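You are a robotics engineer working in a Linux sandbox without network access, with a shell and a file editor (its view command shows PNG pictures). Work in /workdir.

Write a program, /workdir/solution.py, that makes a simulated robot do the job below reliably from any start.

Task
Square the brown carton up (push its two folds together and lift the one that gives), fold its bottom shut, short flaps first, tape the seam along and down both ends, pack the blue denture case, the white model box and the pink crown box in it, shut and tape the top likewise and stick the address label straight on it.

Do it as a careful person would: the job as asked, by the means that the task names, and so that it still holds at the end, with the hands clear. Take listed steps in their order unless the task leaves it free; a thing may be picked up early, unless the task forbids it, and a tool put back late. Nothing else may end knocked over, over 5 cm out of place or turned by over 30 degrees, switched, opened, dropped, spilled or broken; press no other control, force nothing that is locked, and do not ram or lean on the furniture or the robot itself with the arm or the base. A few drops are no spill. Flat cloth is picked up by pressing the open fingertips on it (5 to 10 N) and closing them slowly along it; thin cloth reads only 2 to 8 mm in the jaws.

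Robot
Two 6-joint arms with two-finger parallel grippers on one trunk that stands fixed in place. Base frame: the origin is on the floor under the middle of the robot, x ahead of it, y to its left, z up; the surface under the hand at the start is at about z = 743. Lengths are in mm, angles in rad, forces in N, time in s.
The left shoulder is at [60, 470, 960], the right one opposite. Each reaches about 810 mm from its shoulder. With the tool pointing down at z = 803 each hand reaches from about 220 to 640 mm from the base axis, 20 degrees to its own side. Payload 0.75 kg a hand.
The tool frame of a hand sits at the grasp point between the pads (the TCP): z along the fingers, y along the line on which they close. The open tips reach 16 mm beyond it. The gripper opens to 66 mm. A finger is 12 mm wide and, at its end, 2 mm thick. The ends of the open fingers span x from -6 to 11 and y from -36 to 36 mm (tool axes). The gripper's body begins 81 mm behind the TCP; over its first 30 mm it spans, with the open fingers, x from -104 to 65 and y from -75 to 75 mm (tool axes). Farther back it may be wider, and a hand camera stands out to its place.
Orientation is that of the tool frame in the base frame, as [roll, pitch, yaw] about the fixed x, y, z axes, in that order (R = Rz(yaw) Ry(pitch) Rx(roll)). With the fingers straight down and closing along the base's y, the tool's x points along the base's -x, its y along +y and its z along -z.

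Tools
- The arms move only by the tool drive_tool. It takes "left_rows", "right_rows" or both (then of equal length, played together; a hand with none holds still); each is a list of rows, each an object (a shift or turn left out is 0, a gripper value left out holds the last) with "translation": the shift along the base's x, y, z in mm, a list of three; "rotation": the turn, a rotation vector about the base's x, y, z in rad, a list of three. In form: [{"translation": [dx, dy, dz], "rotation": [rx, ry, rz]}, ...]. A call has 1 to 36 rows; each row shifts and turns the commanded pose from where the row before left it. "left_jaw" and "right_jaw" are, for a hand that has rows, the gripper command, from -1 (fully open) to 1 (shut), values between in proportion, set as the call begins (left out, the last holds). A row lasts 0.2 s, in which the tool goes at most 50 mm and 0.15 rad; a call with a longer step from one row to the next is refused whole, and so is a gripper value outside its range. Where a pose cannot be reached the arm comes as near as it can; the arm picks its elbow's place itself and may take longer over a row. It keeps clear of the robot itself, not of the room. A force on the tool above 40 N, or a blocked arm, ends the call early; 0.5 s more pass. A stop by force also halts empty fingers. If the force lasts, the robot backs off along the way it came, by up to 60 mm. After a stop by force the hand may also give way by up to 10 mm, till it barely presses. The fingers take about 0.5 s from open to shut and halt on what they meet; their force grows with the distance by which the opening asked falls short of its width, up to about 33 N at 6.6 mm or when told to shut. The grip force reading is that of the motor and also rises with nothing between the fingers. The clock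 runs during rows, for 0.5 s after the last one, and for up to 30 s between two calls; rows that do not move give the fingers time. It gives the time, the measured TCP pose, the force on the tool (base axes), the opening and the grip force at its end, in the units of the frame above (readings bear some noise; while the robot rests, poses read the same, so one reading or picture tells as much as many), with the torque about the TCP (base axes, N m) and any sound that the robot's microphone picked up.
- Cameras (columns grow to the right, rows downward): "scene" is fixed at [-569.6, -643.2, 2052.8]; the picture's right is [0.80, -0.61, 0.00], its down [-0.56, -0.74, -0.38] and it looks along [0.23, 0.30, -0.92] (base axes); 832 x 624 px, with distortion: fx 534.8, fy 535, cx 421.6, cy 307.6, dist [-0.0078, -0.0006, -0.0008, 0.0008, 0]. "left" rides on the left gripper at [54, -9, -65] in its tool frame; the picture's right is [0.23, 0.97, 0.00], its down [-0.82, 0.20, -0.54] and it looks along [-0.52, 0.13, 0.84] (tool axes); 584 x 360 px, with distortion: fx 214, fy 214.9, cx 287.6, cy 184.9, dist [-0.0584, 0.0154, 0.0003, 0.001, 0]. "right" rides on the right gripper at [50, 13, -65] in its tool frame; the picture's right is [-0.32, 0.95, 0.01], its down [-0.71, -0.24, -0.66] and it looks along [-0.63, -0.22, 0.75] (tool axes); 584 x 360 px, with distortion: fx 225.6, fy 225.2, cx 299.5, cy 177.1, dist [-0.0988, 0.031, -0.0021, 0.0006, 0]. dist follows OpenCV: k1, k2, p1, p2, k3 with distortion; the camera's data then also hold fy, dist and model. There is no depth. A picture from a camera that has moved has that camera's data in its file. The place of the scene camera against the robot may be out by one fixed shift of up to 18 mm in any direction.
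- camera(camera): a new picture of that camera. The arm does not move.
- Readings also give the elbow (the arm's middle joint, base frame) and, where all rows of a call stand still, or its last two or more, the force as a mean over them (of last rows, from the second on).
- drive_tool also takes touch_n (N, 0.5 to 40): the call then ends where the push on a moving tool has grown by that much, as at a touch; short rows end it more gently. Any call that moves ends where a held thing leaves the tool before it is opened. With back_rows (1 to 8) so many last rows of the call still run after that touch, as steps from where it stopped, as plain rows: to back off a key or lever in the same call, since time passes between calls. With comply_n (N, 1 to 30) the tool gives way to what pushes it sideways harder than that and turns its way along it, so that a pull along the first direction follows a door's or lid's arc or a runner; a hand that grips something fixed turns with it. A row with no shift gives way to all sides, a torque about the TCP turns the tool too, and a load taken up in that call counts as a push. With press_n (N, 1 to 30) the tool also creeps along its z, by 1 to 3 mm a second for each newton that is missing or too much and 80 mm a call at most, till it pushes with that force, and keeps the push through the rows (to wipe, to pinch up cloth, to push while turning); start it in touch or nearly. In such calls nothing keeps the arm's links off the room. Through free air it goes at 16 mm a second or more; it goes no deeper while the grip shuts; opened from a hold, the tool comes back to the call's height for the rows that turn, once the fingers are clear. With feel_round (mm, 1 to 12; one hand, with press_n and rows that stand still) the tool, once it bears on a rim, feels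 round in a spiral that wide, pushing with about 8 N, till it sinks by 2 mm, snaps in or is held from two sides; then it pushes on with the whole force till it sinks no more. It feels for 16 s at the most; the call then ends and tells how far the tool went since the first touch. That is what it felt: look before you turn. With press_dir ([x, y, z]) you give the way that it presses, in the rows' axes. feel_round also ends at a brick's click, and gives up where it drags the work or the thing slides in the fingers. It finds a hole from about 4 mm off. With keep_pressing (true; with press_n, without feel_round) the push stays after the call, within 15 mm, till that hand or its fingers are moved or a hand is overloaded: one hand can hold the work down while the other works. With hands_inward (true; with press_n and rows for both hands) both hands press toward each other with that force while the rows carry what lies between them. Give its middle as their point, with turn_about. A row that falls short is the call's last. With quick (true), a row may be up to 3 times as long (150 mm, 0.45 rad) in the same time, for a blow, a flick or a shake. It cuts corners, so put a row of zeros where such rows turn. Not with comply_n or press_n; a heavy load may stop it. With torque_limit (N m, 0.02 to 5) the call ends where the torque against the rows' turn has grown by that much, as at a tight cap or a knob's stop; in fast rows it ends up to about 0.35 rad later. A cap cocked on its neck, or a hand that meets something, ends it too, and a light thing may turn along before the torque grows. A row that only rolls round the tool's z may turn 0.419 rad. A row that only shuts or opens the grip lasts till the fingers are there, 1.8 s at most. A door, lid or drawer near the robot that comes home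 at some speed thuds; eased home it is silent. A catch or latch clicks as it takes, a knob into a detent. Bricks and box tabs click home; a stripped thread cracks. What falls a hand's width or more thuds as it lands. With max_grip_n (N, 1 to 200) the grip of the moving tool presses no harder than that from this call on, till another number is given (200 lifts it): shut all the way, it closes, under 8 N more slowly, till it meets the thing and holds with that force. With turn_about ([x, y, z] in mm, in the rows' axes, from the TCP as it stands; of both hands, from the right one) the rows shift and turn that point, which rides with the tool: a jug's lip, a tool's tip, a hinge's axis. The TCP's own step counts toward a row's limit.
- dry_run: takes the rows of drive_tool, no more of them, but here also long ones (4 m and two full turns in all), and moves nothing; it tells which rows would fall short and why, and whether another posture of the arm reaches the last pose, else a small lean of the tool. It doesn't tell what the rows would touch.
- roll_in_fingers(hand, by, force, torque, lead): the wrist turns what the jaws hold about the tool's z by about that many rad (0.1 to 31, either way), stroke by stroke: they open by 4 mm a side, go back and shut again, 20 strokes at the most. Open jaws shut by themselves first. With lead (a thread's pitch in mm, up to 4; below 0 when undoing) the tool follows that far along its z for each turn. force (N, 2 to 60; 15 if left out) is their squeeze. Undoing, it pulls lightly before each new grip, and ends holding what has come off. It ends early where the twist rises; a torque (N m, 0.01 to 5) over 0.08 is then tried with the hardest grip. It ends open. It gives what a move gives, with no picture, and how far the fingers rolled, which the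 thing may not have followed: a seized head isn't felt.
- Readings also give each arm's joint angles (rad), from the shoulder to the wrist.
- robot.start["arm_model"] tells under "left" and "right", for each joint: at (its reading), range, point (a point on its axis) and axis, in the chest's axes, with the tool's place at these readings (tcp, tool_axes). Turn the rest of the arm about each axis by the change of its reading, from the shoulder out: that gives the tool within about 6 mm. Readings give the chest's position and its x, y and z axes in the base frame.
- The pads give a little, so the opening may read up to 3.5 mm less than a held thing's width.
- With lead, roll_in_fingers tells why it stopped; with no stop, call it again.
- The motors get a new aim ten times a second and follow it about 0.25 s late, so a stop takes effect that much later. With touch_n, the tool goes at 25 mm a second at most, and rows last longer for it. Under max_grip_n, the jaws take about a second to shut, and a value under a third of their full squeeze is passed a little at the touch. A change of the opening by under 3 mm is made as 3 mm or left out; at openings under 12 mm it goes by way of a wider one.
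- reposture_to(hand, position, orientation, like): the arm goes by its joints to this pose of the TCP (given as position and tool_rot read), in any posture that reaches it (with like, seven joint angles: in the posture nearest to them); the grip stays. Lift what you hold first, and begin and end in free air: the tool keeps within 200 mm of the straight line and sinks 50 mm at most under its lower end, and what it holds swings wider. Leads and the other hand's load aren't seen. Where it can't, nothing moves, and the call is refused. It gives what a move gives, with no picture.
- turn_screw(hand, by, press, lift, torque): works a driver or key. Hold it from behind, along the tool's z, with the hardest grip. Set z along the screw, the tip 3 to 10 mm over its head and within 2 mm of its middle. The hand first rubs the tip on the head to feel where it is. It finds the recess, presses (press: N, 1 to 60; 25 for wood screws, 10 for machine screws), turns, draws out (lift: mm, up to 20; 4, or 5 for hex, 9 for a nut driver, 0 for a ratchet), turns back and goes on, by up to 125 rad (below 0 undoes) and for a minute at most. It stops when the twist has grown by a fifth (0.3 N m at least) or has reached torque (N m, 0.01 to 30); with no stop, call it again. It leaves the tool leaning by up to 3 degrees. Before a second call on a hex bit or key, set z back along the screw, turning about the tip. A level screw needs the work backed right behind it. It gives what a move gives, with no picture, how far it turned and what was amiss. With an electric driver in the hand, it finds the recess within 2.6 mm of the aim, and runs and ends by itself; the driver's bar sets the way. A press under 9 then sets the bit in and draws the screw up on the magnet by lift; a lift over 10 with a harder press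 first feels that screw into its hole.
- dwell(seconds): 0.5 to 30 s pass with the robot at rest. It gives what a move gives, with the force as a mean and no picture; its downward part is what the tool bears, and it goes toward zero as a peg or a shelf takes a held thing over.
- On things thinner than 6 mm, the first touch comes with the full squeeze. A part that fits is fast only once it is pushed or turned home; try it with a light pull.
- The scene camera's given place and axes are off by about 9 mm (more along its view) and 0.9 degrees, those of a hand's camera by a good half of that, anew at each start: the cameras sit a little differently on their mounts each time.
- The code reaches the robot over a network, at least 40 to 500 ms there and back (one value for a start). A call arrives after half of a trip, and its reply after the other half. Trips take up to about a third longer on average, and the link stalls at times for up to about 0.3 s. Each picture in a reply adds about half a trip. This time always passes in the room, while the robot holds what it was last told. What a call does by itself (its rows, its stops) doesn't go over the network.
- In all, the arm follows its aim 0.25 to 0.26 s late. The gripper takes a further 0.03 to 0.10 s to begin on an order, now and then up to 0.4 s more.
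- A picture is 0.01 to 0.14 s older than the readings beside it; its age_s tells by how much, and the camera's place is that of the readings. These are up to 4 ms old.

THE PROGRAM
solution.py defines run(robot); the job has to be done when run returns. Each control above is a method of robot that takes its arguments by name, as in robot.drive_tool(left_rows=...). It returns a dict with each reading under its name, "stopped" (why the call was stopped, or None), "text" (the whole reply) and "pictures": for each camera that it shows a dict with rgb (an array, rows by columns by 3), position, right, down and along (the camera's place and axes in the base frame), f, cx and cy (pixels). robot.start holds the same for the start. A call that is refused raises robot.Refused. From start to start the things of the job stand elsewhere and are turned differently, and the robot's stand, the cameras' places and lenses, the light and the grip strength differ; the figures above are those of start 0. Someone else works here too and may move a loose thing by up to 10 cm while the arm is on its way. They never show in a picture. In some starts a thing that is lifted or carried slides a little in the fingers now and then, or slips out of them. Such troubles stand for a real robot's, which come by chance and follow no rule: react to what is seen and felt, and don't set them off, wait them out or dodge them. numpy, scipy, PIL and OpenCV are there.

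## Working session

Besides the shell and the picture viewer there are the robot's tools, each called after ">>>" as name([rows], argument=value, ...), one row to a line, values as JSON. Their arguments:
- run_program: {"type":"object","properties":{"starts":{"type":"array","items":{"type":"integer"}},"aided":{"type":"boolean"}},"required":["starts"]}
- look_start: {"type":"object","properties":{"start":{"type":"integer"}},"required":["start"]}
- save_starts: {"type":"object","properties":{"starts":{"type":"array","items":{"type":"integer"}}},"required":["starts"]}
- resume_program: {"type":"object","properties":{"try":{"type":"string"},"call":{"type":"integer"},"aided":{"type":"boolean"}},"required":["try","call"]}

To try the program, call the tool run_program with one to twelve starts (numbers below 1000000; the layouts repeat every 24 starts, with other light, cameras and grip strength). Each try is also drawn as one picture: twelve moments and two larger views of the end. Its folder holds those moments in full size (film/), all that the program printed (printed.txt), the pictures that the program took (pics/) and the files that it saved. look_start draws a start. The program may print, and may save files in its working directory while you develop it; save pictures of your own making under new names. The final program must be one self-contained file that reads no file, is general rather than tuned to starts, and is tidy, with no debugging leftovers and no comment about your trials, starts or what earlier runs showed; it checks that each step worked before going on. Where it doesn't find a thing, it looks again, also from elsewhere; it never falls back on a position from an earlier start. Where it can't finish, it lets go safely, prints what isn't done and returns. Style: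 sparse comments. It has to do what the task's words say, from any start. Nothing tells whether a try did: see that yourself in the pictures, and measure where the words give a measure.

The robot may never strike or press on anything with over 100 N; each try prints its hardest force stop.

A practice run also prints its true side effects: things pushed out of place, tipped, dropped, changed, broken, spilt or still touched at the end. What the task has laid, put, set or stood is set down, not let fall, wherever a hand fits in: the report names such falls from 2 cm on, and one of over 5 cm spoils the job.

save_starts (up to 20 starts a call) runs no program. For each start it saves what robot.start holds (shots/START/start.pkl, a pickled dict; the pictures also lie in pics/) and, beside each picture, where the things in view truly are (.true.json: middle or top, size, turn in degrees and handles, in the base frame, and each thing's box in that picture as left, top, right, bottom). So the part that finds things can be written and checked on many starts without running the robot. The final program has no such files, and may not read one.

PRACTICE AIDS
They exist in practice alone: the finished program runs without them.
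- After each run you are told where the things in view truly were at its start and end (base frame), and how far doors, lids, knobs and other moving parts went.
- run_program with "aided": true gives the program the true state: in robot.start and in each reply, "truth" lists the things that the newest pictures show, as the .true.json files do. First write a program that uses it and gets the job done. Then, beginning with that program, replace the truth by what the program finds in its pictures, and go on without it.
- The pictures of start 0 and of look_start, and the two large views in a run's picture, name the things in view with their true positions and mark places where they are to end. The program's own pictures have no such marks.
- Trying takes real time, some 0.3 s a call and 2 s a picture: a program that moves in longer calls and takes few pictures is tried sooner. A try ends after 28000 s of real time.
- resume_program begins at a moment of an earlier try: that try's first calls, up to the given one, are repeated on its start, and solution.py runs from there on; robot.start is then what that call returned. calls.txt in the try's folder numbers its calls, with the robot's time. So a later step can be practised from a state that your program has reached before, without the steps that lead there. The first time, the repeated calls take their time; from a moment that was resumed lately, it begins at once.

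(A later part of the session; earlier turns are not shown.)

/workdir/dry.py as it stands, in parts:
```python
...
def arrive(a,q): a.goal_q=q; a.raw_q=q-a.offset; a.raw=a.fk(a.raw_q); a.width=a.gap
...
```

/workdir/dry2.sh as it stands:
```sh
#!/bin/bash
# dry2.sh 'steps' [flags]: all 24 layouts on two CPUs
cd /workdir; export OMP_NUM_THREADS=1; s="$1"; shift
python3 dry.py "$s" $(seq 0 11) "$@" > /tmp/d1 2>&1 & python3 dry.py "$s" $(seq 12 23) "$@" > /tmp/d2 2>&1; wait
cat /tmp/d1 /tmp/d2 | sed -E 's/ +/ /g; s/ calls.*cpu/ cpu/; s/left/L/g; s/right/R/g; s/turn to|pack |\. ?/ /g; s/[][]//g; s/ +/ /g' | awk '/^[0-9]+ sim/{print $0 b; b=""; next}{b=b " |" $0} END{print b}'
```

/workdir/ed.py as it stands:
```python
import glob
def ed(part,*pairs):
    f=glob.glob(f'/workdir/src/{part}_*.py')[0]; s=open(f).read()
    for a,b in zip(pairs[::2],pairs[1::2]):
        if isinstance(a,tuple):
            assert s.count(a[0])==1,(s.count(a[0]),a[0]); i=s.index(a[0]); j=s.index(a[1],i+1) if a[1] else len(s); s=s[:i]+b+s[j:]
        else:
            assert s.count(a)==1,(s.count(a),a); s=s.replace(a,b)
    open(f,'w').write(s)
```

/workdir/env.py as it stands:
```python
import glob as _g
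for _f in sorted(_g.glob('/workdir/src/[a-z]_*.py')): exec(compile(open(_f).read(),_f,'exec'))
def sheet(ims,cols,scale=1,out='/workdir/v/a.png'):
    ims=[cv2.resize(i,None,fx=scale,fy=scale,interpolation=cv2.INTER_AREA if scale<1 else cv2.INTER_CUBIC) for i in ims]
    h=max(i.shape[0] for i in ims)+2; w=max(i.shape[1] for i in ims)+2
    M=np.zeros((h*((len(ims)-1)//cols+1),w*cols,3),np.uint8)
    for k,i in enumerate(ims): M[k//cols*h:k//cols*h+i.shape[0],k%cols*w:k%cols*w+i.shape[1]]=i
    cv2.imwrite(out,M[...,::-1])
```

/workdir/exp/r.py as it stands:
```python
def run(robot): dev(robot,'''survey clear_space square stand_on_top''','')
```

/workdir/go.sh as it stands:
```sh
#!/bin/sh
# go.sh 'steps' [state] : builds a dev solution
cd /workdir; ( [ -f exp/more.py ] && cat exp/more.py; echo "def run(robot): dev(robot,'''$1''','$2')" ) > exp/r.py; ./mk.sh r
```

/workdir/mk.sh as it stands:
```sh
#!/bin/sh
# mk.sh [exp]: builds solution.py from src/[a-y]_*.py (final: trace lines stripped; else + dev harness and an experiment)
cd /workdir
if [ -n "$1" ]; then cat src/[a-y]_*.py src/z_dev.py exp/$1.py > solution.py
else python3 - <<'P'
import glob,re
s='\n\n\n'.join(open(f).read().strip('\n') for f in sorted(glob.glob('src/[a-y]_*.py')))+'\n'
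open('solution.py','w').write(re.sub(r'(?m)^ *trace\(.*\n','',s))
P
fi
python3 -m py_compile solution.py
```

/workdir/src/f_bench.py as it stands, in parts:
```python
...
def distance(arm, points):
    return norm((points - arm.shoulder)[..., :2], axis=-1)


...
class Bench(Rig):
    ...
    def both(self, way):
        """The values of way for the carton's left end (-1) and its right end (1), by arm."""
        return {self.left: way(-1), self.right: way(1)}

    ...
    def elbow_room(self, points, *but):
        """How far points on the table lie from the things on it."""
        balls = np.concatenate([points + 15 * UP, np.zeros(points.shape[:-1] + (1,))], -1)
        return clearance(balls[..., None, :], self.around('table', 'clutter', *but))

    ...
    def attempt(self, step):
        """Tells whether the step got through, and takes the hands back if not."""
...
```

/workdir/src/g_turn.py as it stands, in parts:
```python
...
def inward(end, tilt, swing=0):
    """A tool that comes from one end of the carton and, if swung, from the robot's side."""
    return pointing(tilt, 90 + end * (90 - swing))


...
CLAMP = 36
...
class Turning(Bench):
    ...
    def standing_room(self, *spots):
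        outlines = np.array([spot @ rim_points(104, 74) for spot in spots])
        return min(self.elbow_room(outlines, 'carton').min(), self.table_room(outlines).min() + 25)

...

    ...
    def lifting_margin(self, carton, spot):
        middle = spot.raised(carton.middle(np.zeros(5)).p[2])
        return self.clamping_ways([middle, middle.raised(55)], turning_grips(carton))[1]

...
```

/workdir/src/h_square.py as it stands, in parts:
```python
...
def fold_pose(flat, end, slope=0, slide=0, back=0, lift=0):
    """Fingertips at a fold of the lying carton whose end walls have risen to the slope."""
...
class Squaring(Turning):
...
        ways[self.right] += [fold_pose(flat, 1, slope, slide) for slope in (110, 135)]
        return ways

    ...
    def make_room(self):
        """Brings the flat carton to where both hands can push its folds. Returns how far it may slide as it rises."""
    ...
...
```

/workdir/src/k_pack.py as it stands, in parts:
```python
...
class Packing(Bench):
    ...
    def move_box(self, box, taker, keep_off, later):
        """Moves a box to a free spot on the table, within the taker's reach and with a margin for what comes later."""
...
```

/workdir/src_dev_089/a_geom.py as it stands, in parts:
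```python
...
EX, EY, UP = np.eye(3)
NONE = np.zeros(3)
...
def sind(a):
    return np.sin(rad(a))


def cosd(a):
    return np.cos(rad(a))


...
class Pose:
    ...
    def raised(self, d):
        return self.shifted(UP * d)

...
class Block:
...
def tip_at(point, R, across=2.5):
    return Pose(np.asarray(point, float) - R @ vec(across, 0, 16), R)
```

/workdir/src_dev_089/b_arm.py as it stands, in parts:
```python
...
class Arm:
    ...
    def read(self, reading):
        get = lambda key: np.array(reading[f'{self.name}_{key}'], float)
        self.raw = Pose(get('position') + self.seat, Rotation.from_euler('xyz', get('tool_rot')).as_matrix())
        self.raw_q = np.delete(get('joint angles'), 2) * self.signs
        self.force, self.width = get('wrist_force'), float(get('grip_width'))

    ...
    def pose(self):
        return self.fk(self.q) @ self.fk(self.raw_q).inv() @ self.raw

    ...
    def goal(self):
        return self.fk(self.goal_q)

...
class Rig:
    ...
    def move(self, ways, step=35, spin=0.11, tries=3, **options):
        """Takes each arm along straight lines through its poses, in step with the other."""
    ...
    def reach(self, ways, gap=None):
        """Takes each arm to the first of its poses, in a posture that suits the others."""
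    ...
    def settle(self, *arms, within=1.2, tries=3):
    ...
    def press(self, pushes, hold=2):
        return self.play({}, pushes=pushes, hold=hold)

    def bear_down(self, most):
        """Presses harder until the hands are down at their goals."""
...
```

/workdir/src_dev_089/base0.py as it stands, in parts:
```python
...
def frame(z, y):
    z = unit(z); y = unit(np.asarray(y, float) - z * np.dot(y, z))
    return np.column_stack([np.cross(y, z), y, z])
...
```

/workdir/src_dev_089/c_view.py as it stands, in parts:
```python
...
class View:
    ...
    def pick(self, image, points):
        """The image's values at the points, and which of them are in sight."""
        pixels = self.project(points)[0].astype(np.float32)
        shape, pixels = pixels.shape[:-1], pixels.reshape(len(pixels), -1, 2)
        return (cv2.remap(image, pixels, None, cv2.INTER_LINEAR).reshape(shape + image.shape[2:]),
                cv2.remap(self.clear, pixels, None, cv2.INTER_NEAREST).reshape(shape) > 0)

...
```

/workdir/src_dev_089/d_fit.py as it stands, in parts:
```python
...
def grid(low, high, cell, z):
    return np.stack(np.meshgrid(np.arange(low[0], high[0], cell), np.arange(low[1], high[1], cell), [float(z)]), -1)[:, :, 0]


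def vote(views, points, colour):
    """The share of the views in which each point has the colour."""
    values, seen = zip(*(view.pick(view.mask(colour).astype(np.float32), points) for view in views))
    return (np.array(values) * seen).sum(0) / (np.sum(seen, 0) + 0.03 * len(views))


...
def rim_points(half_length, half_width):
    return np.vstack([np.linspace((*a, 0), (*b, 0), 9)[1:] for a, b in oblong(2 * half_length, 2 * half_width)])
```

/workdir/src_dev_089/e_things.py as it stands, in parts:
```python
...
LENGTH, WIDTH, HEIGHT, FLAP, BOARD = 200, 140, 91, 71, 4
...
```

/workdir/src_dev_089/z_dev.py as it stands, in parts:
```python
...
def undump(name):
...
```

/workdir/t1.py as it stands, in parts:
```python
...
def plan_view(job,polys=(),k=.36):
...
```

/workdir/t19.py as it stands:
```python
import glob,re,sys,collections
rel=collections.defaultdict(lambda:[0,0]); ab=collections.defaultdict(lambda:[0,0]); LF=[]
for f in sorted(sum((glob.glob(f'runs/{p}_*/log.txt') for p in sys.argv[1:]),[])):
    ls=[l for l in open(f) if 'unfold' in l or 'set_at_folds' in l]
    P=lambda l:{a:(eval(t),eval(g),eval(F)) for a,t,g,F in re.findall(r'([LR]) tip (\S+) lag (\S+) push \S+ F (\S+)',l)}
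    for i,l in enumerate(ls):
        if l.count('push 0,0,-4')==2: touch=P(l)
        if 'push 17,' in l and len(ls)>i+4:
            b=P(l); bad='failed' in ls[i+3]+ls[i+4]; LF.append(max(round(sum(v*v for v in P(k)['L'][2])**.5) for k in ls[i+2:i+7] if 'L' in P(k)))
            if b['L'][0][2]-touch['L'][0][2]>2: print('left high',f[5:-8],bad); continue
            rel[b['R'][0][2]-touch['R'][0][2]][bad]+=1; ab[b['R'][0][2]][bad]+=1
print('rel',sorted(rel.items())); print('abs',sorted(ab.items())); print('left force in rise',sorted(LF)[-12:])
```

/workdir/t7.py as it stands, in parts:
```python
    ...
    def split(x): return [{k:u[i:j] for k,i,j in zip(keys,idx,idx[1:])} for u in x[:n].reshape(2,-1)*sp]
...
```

```bash
cd /workdir && export OMP_NUM_THREADS=1 && diff -q src/h_square.py src_dev_089/h_square.py; python3 - <<'E'
from ed import ed
ed('h',"RISE = ((24, 0, 13), (36, 0.12, 9), (50, 0.33, 7), (65, 0.62, 5), (85, 1, 3.5))",
"RISE = (24, 0, 13), (36, 0.12, 9), (50, 0.33, 7), (65, 0.62, 5), (85, 1, 3.5)",
("    def squaring_ways(self, flat, slide):","        ways[self.right] +="),
"""    def squaring_ways(self, flat, slide, risen=0):
        ways = self.both(lambda e: [fold_pose(flat, e, risen, 0, 7 + risen / 6, lift) for lift in (70, 0)]
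                         + [fold_pose(flat, e, slope, part * slide) for slope, part, _ in RISE if slope > risen])
""",
("    def unfold(self, notch):","        for slope, part, force in (stage"),
'''    def feel_table(self, flat, risen, notch):
        """Sets the fingertips before the folds. Returns, for each end, the flat's frame at the height that was felt."""
        level, back = {-1: flat, 1: flat}, 12 if risen else 7
        low = {self.left: -1} if risen else {self.left: -1, self.right: 1}
        self.move(self.both(lambda e: fold_pose(flat, e, risen, 0, back, 16)))
        self.settle(*self.arms)
        self.move({arm: fold_pose(flat, end, risen, 0, back, -2 - 3 * end) for arm, end in low.items()}, 4,
                  pushes=dict.fromkeys(low, -4 * UP), hold=2)
        for arm, end in low.items():
            level[end] = flat.raised(arm.pose.p[2] - fold_pose(flat, end, risen).p[2] + notch * (end > 0))
        self.move(self.both(lambda e: fold_pose(level[e], e, risen, 0, back)), 4, pushes={self.right: NONE})
        self.settle(self.right, within=0.6)
        return level

    def unfold(self, notch):
        """Pushes the folds together, lifts the right one and bends the walls past square so that they stay."""
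        left, right = self.arms
        risen = 90 - self.carton.x[4] if self.carton.x[4] < 82 else 0
        slide = 0 if risen else self.make_room()
        flat = frame(self.carton.x) @ Pose(EX * WIDTH / 2 * (1 - cosd(risen)))
        self.reach(self.squaring_ways(flat, slide, risen), 30)
        along, level = flat.R[:, 0], self.feel_table(flat, risen, notch)
        folds = lambda *how, **more: self.both(lambda e: fold_pose(level[e], e, *how, **more))
        self.move(folds(risen, back=-1), 2, pushes={left: along - 2 * UP})
        if risen < 20:
            self.bear_down(8)
            self.press({left: left.push + 16 * along, right: right.push - 15 * along}, 3)
            self.move({right: right.goal.raised(20 - risen / 2)}, 5)
''',
"""    tilt = np.interp(slope, (35, 50, 65, 85), (20, 25, 33, 47))
    return flat @ tip_at((slide - back - 170, 0, lift + 10 * sind(tilt) - 0.5), inward(end, tilt), -2)""",
"""    tilt, off_table = np.interp(slope, (35, 50, 65, 85), (20, 25, 33, 47)), np.interp(slope, (24, 60), (-0.5, 3.5))
    return flat @ tip_at((slide - back - 170, 0, lift + 10 * sind(tilt) + off_table), inward(end, tilt), -2)""",
"(4.6, 5.8, 3.4, 7, 4.6, 2.2, 5.8, 3.4)","(3.6, 2.8, 4.4, 3.6, 2, 5.4, 2.8, 4.4)")
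ed('g',"""    def clamping_ways(self, stages, grips):""",
'''    def landing_room(self, spot, swing):
        """The room behind a carton that comes down aslant, with its foot swung out that far."""
        return self.elbow_room(spot @ (rim_points(104, 74) + swing * EY), 'carton').min()

    def clamping_ways(self, stages, grips):''',
"        return ways, min(margin, 2 * self.standing_room(spot) - 20)",
"""        swing = carton.lying * (22 if carton.lower else 42)
        return ways, min(margin, 2 * self.standing_room(spot) - 20, self.landing_room(spot, swing))""")
ed('y',"""self.standing_room(spot) - 20,
                                  self.lifting_margin(""","""self.standing_room(spot) - 20,
                                  self.landing_room(spot, 42), self.lifting_margin(""",
"wanted = [Block(best, (LENGTH + 100, WIDTH, 200))]","wanted = [Block(best @ Pose(10 * EY), (LENGTH + 100, WIDTH + 20, 200))]",
"for gap in (CLAMP, 26, 46, CLAMP):","for gap, play in zip((CLAMP, 26, 46, CLAMP), (18, 45, 70, 70)):",
"spot), (0, -15))","spot), (play, 0))")
E
cp /tmp/d1 /tmp/d1o; cp /tmp/d2 /tmp/d2o; timeout 550 ./dry2.sh "$(cut -d' ' -f2- ALL) finish" -p | sed -E 's/\|slant[^|]*//g; s/\| label.*//; s/\| (blue|white|pink) [LR][^|]*//g' | cut -c1-230
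```

```text
0 sim 1145s cpu 15 2 | 380 -160 -87 3 | 360 -180 -82 16 | 380 -200 -82 9 | relay white L 10 290 5 23 | slide 380 -120 -83 0 26 
1 sim 1112s cpu 10 0 | 340 -120 -83 8 | slide 360 -120 -76 18 20 | 360 -160 -88 12 | 380 -200 -82 10 | slide 380 -120 -83 2 23 
2 sim 1197s cpu 12 1 | 400 -120 -83 9 | 380 -100 -76 12 | 380 -200 -82 10 | relay blue L 10 315 5 11 | relay white L 10 315 5 10 | relay pink L 22 315 5 14 | slide 400 -120 -83 -101 25 
3 sim 1220s cpu 23 2 | 380 -120 -83 10 | 380 -120 -94 2 | 360 -140 -94 7 | relay blue L 10 340 80 8 | relay white L 10 340 80 10 | relay pink L 10 315 80 16 | slide 380 -120 -83 -6 19 
4 sim 1139s cpu 13 2 | 420 -140 -83 10 | 420 -140 -82 8 | 420 -160 -82 10 | relay blue L 0 365 30 10 | relay white L 22 365 30 10 | relay pink L 22 340 55 16 
5 sim 1212s cpu 16 0 | 440 -140 -83 4 | 440 -120 -82 9 | 420 -240 -82 0 | relay blue L 10 390 5 29 | relay white L 10 390 5 35 | relay pink L 33 390 5 16 | slide 460 -120 -83 -203 19 
6 sim 1248s cpu 17 4 | relay blue L 10 290 80 9 | relay white R 33 365 55 -25 | 380 -140 -83 14 | 420 -140 -88 10 | 400 -240 -82 10 | relay blue R 22 290 -20 17 | slide 380 -160 -87 -127 20 
7 sim 1120s cpu 44 6 | 360 -140 -87 6 | 400 -160 -76 7 | 380 -160 -82 6 | relay white L 10 340 55 15 | relay pink L 22 315 30 16 
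8 sim 1084s cpu 26 3 | 380 -120 -83 12 | 400 -80 -70 1 | CL R room 3 at 16  | 400 0 -94 5 | slide 380 -120 -87 -369 16 
9 sim 1216s cpu 18 3 | 400 -140 -83 14 | 380 -120 -88 13 | 360 -180 -94 10 | relay white L 10 340 30 9 | relay blue L 45 340 30 8 | relay pink L 10 340 30 10 
10 sim 1096s cpu 12 1 | 400 -120 -83 9 | 400 -100 -82 10 | 400 0 -82 10 | slide 420 -80 -79 -114 11 
11 sim 1140s cpu 25 2 | relay white R 12 240 -120 -3 | 400 -140 -83 12 | 440 -140 -82 10 | 420 -240 -82 10 | relay white R 12 265 -45 13 | slide 380 -160 -87 -201 22 
12 sim 1193s cpu 22 0 | 380 -160 -83 12 | 360 -220 -82 6 | 380 -220 -70 8 | relay white L 10 340 5 18 | slide 360 -160 -91 -267 9 
13 sim 1170s cpu 18 6 | 380 -120 -83 9 | 380 -120 -82 8 | 320 -140 -82 9 | relay blue L 10 290 55 13 | relay white L 65 290 55 10 | slide 380 -120 -83 -4 23 
14 sim 1194s cpu 25 7 | 400 -120 -83 8 | 360 -140 -82 9 | 360 -140 -82 10 | relay blue L 10 290 55 11 | relay white L 12 290 55 17 | slide 380 -100 -87 -6 20 
15 sim 1092s cpu 8 9 | 380 -100 -79 10 | 360 -60 -88 10 | 400 20 -82 10 | slide 380 -100 -83 -122 24 
16 sim 1153s cpu 24 1 | relay pink L 0 515 130 10 | 380 -120 -83 9 | 380 -180 -88 1 | 380 -220 -82 9 | relay pink L 10 315 5 16 | slide 380 -100 -87 -117 21 
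17 sim 1206s cpu 27 4 | 380 -140 -83 14 | 380 -140 -88 9 | 340 -200 -94 8 | relay blue L 10 340 5 21 | relay white L 10 315 30 32 
18 sim 1210s cpu 18 5 | 380 -120 -83 9 | 360 -140 -82 9 | 340 -140 -82 10 | relay blue L 10 315 55 8 | relay white L 10 315 55 15 | relay pink L 33 290 55 15 | slide 380 -120 -83 -4 23 
19 sim 1188s cpu 13 8 | 400 -140 -83 14 | 380 -120 -76 12 | 400 -220 -82 10 | relay blue L 22 315 5 29 | relay white L 10 315 5 34 | relay pink L 10 315 5 16 | slide 400 -120 -83 -118 25 
20 sim 1135s cpu 15 4 | 380 -160 -83 13 | 380 -180 -82 9 | 380 -200 -82 10 | relay blue L 10 265 30 12 | slide 380 -120 -83 2 22 
21 sim 1083s cpu 12 5 | 400 -120 -79 12 | 380 -40 -94 8 | 380 0 -94 9 | slide 400 -100 -83 -373 19 
22 sim 1175s cpu 41 5 | 380 -100 -79 8 | 360 -40 -94 4 | 340 -80 -94 -1 | CL R room 32 at 0 ('tape ', -1, '14/17') | relay blue L 10 340 130 9 | relay white L 10 315 155 9 | slide 380 -100 -87 -101 14 
23 sim 1196s cpu 17 4 | 400 -140 -83 14 | 400 -120 -82 9 | 400 -220 -82 10 | relay blue L 10 340 5 29 | relay white L 10 340 5 24 | relay pink L 22 340 5 9 | slide 400 -120 -87 -120 26 
```

```bash
cd /workdir && export OMP_NUM_THREADS=1 && cat > t20.py <<'E'
import sys
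S=sys.argv[1:]; sys.argv=['dry.py','','-p']
exec(open('dry.py').read())
ims=[]
for s in S:
    job=undump(f'data/j{s}.pkl') if s.isdigit() else undump(f'runs/{s}.pkl')[0]; job.robot=Fake
    for a in job.arms: arrive(a,a.goal_q)
    ims.append(plan_view(job,k=.33))
    for steps in ('clear_space','square','stand_on_top'):
        for st in steps.split(): getattr(job,st)()
        if steps!='square': ims.append(plan_view(job,k=.33))
sheet(ims,3)
E
python3 t20.py 6 11 091_start107/120
```

```text
   pack relay blue  left 10 [290.  80.] 9
   pack relay white right 33 [365.  55.] -25
   turn to [ 380. -140.] -83 14
   pack relay white right 12 [ 240. -120.] -3
   turn to [ 400. -140.] -83 12
   pack relay white right 12 [ 240. -120.] -3
   turn to [ 400. -140.] -83 12
```

View /workdir/v/a.png

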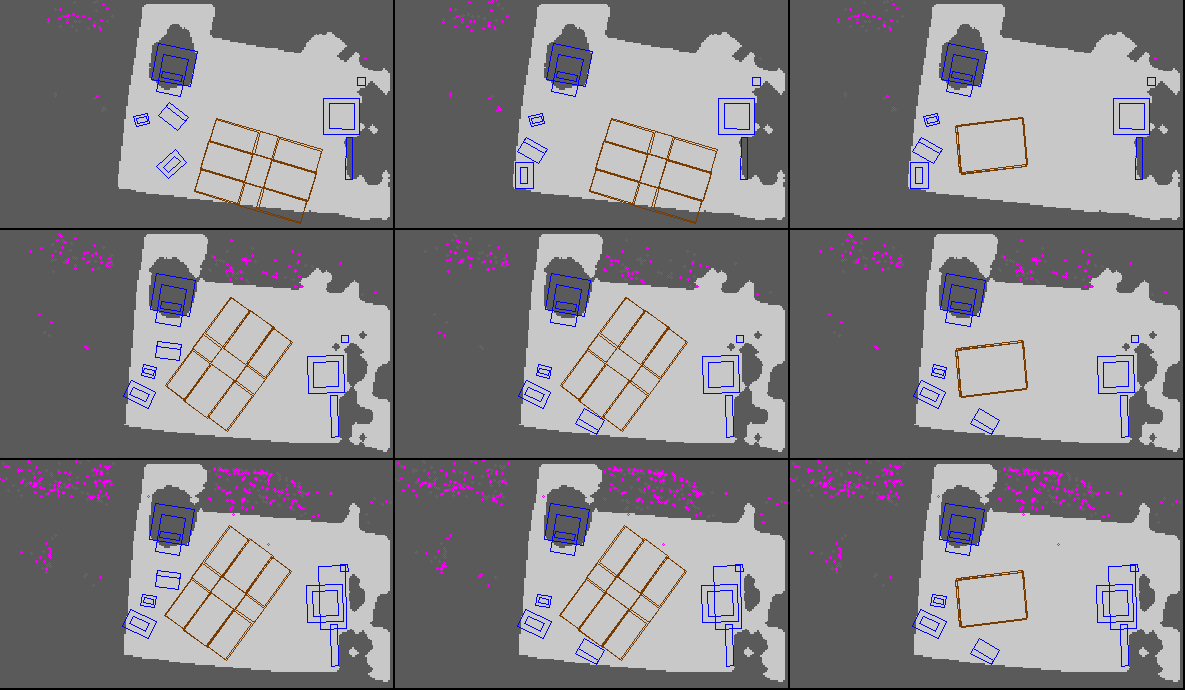

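```bash
cd /workdir && export OMP_NUM_THREADS=1; python3 - <<'E'
exec(open('t1.py').read())
ims=[]
for r in ('091_start107','089_start77','089_start70','091_start111','089_start80','089_start74'):
    job,views,T,_=undump(f'runs/{r}/views.pkl')
    P=grid((130,-500),(760,470),2.5,job.floor)
    c,s=zip(*(v.pick(v.rgb,P) for v in views)); c=np.array(c,float); c[~np.array(s)]=np.nan
    im=np.nan_to_num(np.nanmedian(c,0)).astype(np.uint8)
    g=vote(views,P,'green'); m=g>0.35; im[m&~ndimage.binary_erosion(m)]=(255,255,0)
    ims.append(im.transpose(1,0,2)[::-1,::-1].copy())
    print(r,round(job.floor),[(n[:14],t['centre'],t.get('size')) for n,t in T.items() if 'mat' in n.split() or 'new pink' in n])
sheet(ims,3)
E
```

```text
091_start107 749 [('new pink lower', [456.0, 187.0, 755.0], [63.0, 52.0, 19.0])]
089_start77 748 [('new pink lower', [555.0, 370.0, 756.0], [62.0, 51.0, 19.0])]
089_start70 730 [('new pink lower', [504.0, 436.0, 741.0], [69.0, 57.0, 21.0])]
091_start111 731 [('new pink lower', [378.0, 449.0, 740.0], [61.0, 51.0, 19.0])]
089_start80 735 [('new pink lower', [558.0, 366.0, 744.0], [62.0, 51.0, 19.0])]
089_start74 731 [('new pink lower', [398.0, 425.0, 742.0], [63.0, 53.0, 20.0])]
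```

View /workdir/v/a.png

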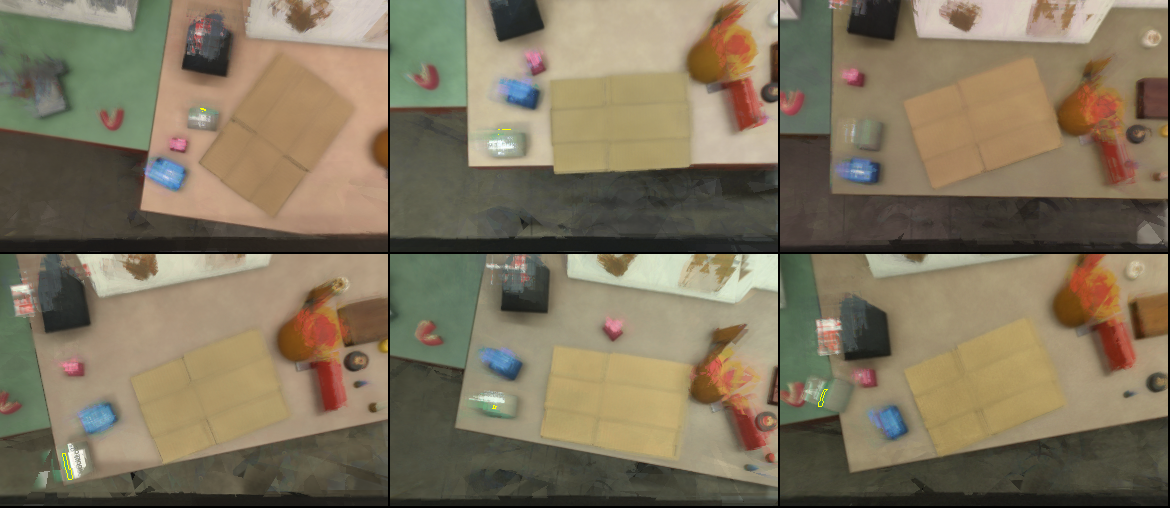

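```bash
cd /workdir && export OMP_NUM_THREADS=1; python3 - <<'E'
from ed import ed
ed('y',"self.landing_room(spot, 42), self.lifting_margin(","self.landing_room(spot, 34), self.lifting_margin(",
"""            if not self.attempt(lambda: self.move_box(box, self.left, wanted,""",
"""            taker = min(self.arms, key=lambda arm: distance(arm, box.x[:3]))
            if not self.attempt(lambda: self.move_box(box, taker, wanted,""")
E
python3 t20.py 6 11 091_start107/120 12
```

```text
   pack relay blue  right 10 [ 590. -320.] 11
   pack relay white right 10 [ 590. -220.] 13
   turn to [ 380. -140.] -83 14
   turn to [ 300. -140.] -87 11
   turn to [ 300. -140.] -91 11
   turn to [ 380. -160.] -83 12
```

View /workdir/v/a.png

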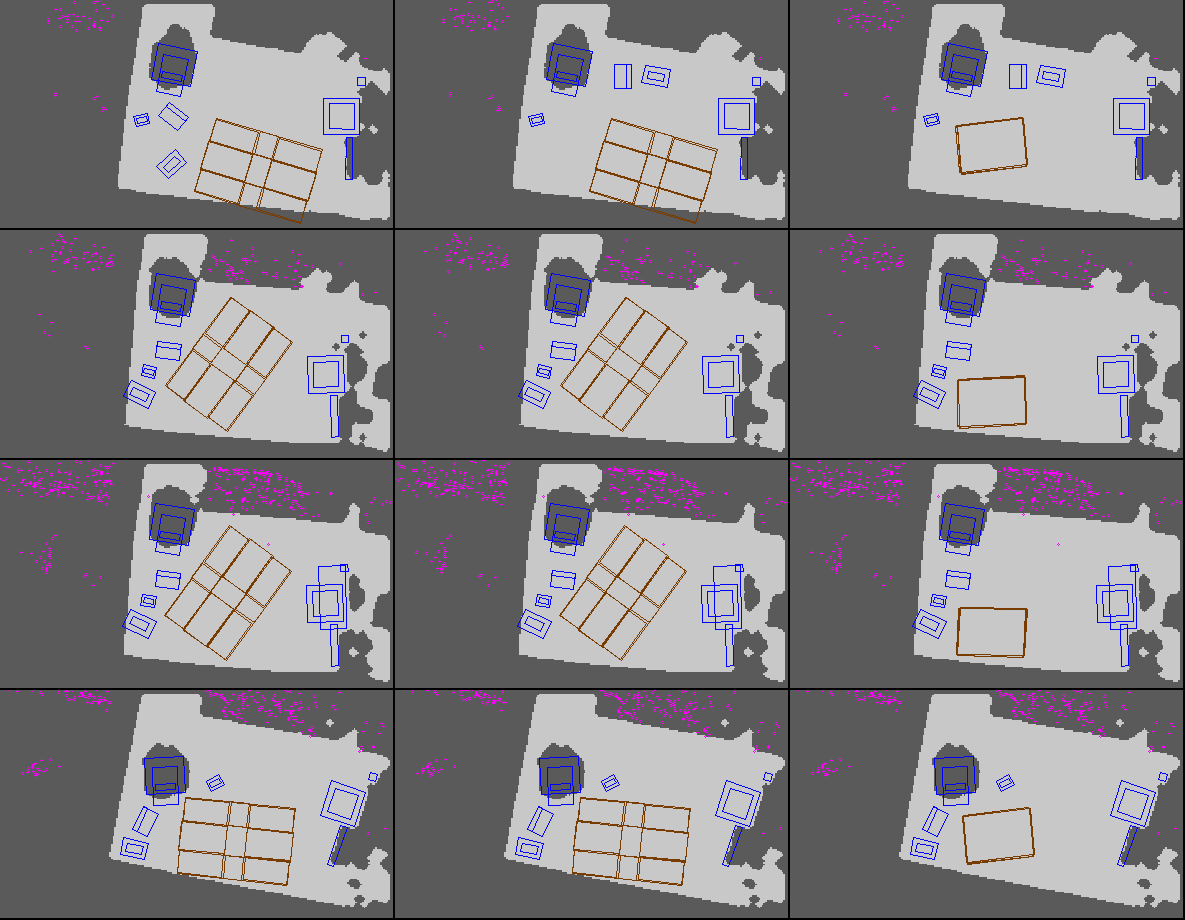

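```bash
cd /workdir && export OMP_NUM_THREADS=1 && timeout 560 ./dry2.sh "$(cut -d' ' -f2- ALL) finish" -p | sed -E 's/\|slant[^|]*//g; s/\| (blue|white|pink) [LR][^|]*//g' | grep -E "^(6|11|16) |FAILED|trouble|arms|jump" | cut -c1-330; ./go.sh "$(cat ALL) finish"
```

```text
6 sim 1187s cpu 23 4 | relay blue R 10 590 -320 11 | relay white R 10 590 -220 13 | 380 -140 -83 14 | 380 -140 -82 9 | 400 -240 -82 10 | slide 380 -160 -87 -127 20 | label 28 -90 11
11 sim 1132s cpu 14 1 | 300 -140 -87 11 | slide 320 -160 -76 -4 33 | 340 -200 -88 7 | 400 -240 -82 10 | slide 380 -160 -87 -125 22 | label 28 -90 10
16 sim 1126s cpu 16 7 | relay pink R 0 590 -320 16 | 380 -120 -83 9 | 380 -180 -88 1 | 380 -220 -82 9 | slide 380 -100 -87 -117 21 | label 35 90 37
```

>>> run_program(starts=[46,101,103,107,108,111,112,113,114,115,119,126], aided=true)

```text
start 46: the program ran to its end; ended at 2258 s after 1163 calls; force stops 0; side effects: none; picture: runs/092_start46/film.png
truly, at the start (base frame, mm): brown carton middle [425.0, 26.0, 732.0], turned -72.0 degrees; blue denture case middle [333.0, 254.0, 749.0], turned -98.0 degrees; brown carton inside top [387.0, 14.0, 804.0], turned -72.0 degrees; white model box middle [421.0, 238.0, 752.0], turned 172.0 degrees; pink crown box middle [562.0, 271.0, 742.0], turned 80.0 degrees; address label middle [691.0, 229.0, 805.0], turned -100.0 degrees; brown carton left bottom flap middle [342.0, 31.0, 738.0], turned to 0.0 degrees (shut 90.0, open 0.0); brown carton front bottom flap middle [347.0, 1.0, 732.0], turned to 0.0 degrees (shut 90.0, open 0.0); brown carton back bottom flap middle [391.0, -132.0, 741.0], turned to 0.0 degrees (shut 90.0, open 0.0); brown carton left wall middle [415.0, 55.0, 738.0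], turned to 2.0 degrees (shut 90.0, open 0.0); brown carton back wall middle [468.0, -107.0, 741.0], turned to 178.0 degrees (shut 90.0, open 0.0); brown carton left top flap middle [489.0, 79.0, 738.0], turned to 0.0 degrees (shut 90.0, open 0.0); brown carton front top flap middle [502.0, 51.0, 732.0], turned to 0.0 degrees (shut 90.0, open 0.0); brass thumb nut middle [565.0, 537.0, 856.0], turned -107.0 degrees; new pink lower denture middle [504.0, 436.0, 741.0], turned -91.0 degrees; brown carton back top flap middle [545.0, -82.0, 741.0], turned to 0.0 degrees (shut 90.0, open 0.0)
truly, at the end (base frame, mm): brown carton middle [447.0, -87.0, 777.0], turned -89.0 degrees; address label middle [398.0, -90.0, 825.0], turned 180.0 degrees; white felt cone middle [310.0, -473.0, 754.0], turned 83.0 degrees; grey felt cone middle [297.0, -525.0, 750.0], turned 135.0 degrees; blue felt cone middle [341.0, -405.0, 746.0], turned 101.0 degrees; brass thumb nut middle [565.0, 537.0, 856.0], turned -107.0 degrees; yellow mop wheel middle [423.0, -495.0, 736.0], turned 62.0 degrees; blue upper cast middle [524.0, 606.0, 832.0], turned -107.0 degrees; black brush wheel middle [415.0, -424.0, 736.0], turned 88.0 degrees; articulator top plate middle [546.0, 599.0, 851.0], turned -107.0 degrees; pink upper denture middle [518.0, 607.0, 804.0], turned -107.0 degrees; cracked brown lower denture middle [518.0, 607.0, 783.0], turned -107.0 degrees; orange towel middle [435.0, -654.0, 752.0], its own corners [[363.0, -613.0, 754.0], [308.0, -687.0, 775.0], [537.0, -741.0, 771.0], [579.0, -569.0, 776.0]], 37% lying open; new pink lower denture middle [504.0, 436.0, 741.0], turned -91.0 degrees; steel tray middle [439.0, -652.0, 741.0], turned -92.0 degrees; red tape gun middle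 [436.0, -292.0, 759.0], turned 16.0 degrees
truly, parts that move: brown carton left bottom flap turns from 90 (shut) to 0 (open) degrees: 0 at the start, 0 to 116.8 on the way, 89.7 at the end; brown carton front bottom flap turns from 90 (shut) to 0 (open) degrees: 0 at the start, -0.8 to 90.3 on the way, 90 at the end; brown carton back bottom flap turns from 90 (shut) to 0 (open) degrees: 0 at the start, 0 to 90.3 on the way, 90 at the end; brown carton left wall turns from 90 (shut) to 0 (open) degrees: 2 at the start, 2 to 135 on the way, 89.4 at the end; brown carton back wall turns from 90 (shut) to 0 (open) degrees: 178 at the start, 45 to 178 on the way, 90.6 at the end; brown carton left top flap turns from 90 (shut) to 0 (open) degrees: 0 at the start, -0.1 to 106.3 on the way, 90 at the end; brown carton front top flap turns from 90 (shut) to 0 (open) degrees: 0 at the start, 0 to 90.3 on the way, 90.3 at the end; brown carton back top flap turns from 90 (shut) to 0 (open) degrees: 0 at the start, -1.6 to 90.3 on the way, 90.3 at the end
Setback: a thing has slipped out of the left hand.
Setback: the white model box is not where it was.

start 101: the program ran to its end; ended at 336 s after 174 calls; force stops 0; side effects: none; picture: runs/092_start101/film.png
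truly, at the start (base frame, mm): brown carton middle [443.0, -34.0, 748.0], turned -87.0 degrees; blue denture case middle [515.0, 136.0, 766.0], turned -106.0 degrees; brown carton inside top [403.0, -36.0, 819.0], turned -87.0 degrees; white model box middle [395.0, 172.0, 771.0], turned -88.0 degrees; pink crown box middle [593.0, 104.0, 759.0], turned -155.0 degrees; address label middle [688.0, 146.0, 821.0], turned -74.0 degrees; brown carton back bottom flap middle [368.0, -178.0, 757.0], turned to 0.0 degrees (shut 90.0, open 0.0); brown carton right bottom flap middle [374.0, -208.0, 750.0], turned to -0.0 degrees (shut 90.0, open 0.0); brown carton front bottom flap middle [362.0, -38.0, 748.0], turned to 0.0 degrees (shut 90.0, open 0.0); brown carton back wall middle [450.0, -174.0, 757.0], turned to 178.0 degrees (shut 90.0, open 0.0); brown carton left bottom flap middle [364.0, -8.0, 754.0], turned to 0.0 degrees (shut 90.0, open 0.0); brown carton right wall middle [451.0, -204.0, 750.0], turned to 2.0 degrees (shut 90.0, open 0.0); brown carton left wall middle [441.0, -4.0, 754.0], turned to 2.0 degrees (shut 90.0, open 0.0); brown carton back top flap middle [531.0, -170.0, 757.0], turned to 0.0 degrees (shut 90.0, open 0.0); brown carton right top flap middle [529.0, -200.0, 750.0], turned to -0.0 degrees (shut 90.0, open 0.0); new pink lower denture middle [555.0, 370.0, 756.0], turned -56.0 degrees
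truly, at the end (base frame, mm): brown carton middle [443.0, -78.0, 862.0], turned -51.0 degrees; blue denture case middle [515.0, 136.0, 766.0], turned -106.0 degrees; white model box middle [395.0, 172.0, 771.0], turned -88.0 degrees; pink crown box middle [593.0, 104.0, 759.0], turned -155.0 degrees; address label middle [688.0, 146.0, 821.0], turned -74.0 degrees; brown carton back top flap middle [412.0, -217.0, 944.0], turned to 0.3 degrees (shut 90.0, open 0.0); brown carton right top flap middle [491.0, -226.0, 940.0], turned to 0.7 degrees (shut 90.0, open 0.0); brown carton left top flap middle [363.0, -69.0, 940.0], turned to 0.0 degrees (shut 90.0, open 0.0); brown carton front top flap middle [443.0, -78.0, 944.0], turned to 0.2 degrees (shut 90.0, open 0.0); brown carton back wall middle [412.0, -217.0, 862.0], turned to 129.7 degrees (shut 90.0, open 0.0); brown carton right wall middle [492.0, -226.0, 862.0], turned to 50.3 degrees (shut 90.0, open 0.0); brown carton left wall middle [363.0, -69.0, 862.0], turned to 50.3 degrees (shut 90.0, open 0.0); brown carton back bottom flap middle [412.0, -217.0, 781.0], turned to 0.2 degrees (shut 90.0, open 0.0); brown carton right bottom flap middle [492.0, -226.0, 785.0], turned to -0.0 degrees (shut 90.0, open 0.0); brown carton left bottom flap middle [363.0, -69.0, 785.0], turned to 0.0 degrees (shut 90.0, open 0.0); brown carton front bottom flap middle [442.0, -79.0, 781.0], turned to 1.4 degrees (shut 90.0, open 0.0)
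truly, parts that move: brown carton back bottom flap turns from 90 (shut) to 0 (open) degrees: 0 at the start, 0 to 0.2 on the way, 0.2 at the end; brown carton right bottom flap turns from 90 (shut) to 0 (open) degrees: -0 at the start, -0 to -0 on the way, -0 at the end; brown carton front bottom flap turns from 90 (shut) to 0 (open) degrees: 0 at the start, 0 to 1.4 on the way, 1.4 at the end; brown carton back wall turns from 90 (shut) to 0 (open) degrees: 178 at the start, 88.9 to 178 on the way, 129.7 at the end; brown carton left bottom flap turns from 90 (shut) to 0 (open) degrees: 0 at the start, 0 to 0 on the way, 0 at the end; brown carton right wall turns from 90 (shut) to 0 (open) degrees: 2 at the start, 2 to 91.1 on the way, 50.3 at the end; brown carton left wall turns from 90 (shut) to 0 (open) degrees: 2 at the start, 2 to 91.1 on the way, 50.3 at the end; brown carton back top flap turns from 90 (shut) to 0 (open) degrees: 0 at the start, 0 to 0.3 on the way, 0.3 at the end
174 FAILED square the carton is not to be seen ['square:1556', 'locate_carton:1309', 'locate:1275']

start 103: the program ran to its end; ended at 1744 s after 934 calls; force stops 0; side effects: none; picture: runs/092_start103/film.png
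truly, at the start (base frame, mm): brown carton middle [402.0, -115.0, 735.0], turned -105.0 degrees; blue denture case middle [335.0, 83.0, 753.0], turned 64.0 degrees; brown carton inside top [364.0, -105.0, 806.0], turned -105.0 degrees; white model box middle [427.0, 72.0, 755.0], turned -81.0 degrees; pink crown box middle [499.0, 15.0, 745.0], turned 44.0 degrees; address label middle [605.0, 56.0, 808.0], turned -91.0 degrees; brown carton back wall middle [365.0, -250.0, 743.0], turned to 178.0 degrees (shut 90.0, open 0.0); brown carton back top flap middle [443.0, -272.0, 743.0], turned to 0.0 degrees (shut 90.0, open 0.0); brown carton back bottom flap middle [286.0, -229.0, 743.0], turned to 0.0 degrees (shut 90.0, open 0.0); brown carton left wall middle [410.0, -86.0, 741.0], turned to 2.0 degrees (shut 90.0, open 0.0); brown carton front top flap middle [480.0, -137.0, 735.0], turned to 0.0 degrees (shut 90.0, open 0.0); brown carton front bottom flap middle [324.0, -94.0, 735.0], turned to 0.0 degrees (shut 90.0, open 0.0); brown carton left top flap middle [485.0, -107.0, 741.0], turned to 0.0 degrees (shut 90.0, open 0.0); red tape gun middle [354.0, -439.0, 762.0], turned -27.0 degrees; brown carton left bottom flap middle [335.0, -66.0, 741.0], turned to 0.0 degrees (shut 90.0, open 0.0); brass thumb nut middle [606.0, 359.0, 857.0], turned -157.0 degrees
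truly, at the end (base frame, mm): brown carton middle [446.0, -146.0, 780.0], turned -91.0 degrees; address label middle [396.0, -148.0, 828.0], turned 179.0 degrees; red tape gun middle [355.0, -439.0, 762.0], turned -26.0 degrees; blue felt cone middle [219.0, -461.0, 749.0], turned 78.0 degrees; black brush wheel middle [292.0, -543.0, 739.0], turned 94.0 degrees; white felt cone middle [206.0, -588.0, 757.0], turned 57.0 degrees; yellow mop wheel middle [265.0, -627.0, 739.0], turned 76.0 degrees; grey felt cone middle [161.0, -619.0, 753.0], turned 84.0 degrees; brown carton right top flap middle [374.0, -212.0, 822.0], turned to 90.0 degrees (shut 90.0, open 0.0); brown carton right wall middle [374.0, -248.0, 780.0], turned to 89.5 degrees (shut 90.0, open 0.0); brass thumb nut middle [606.0, 359.0, 857.0], turned -157.0 degrees; white felt wheel middle [481.0, -603.0, 739.0], turned 80.0 degrees; brown carton back top flap middle [338.0, -146.0, 826.0], turned to 90.3 degrees (shut 90.0, open 0.0); blue upper cast middle [633.0, 433.0, 833.0], turned -157.0 degrees; articulator top plate middle [642.0, 412.0, 852.0], turned -157.0 degrees; pink upper denture middle [631.0, 439.0, 805.0], turned -157.0 degrees
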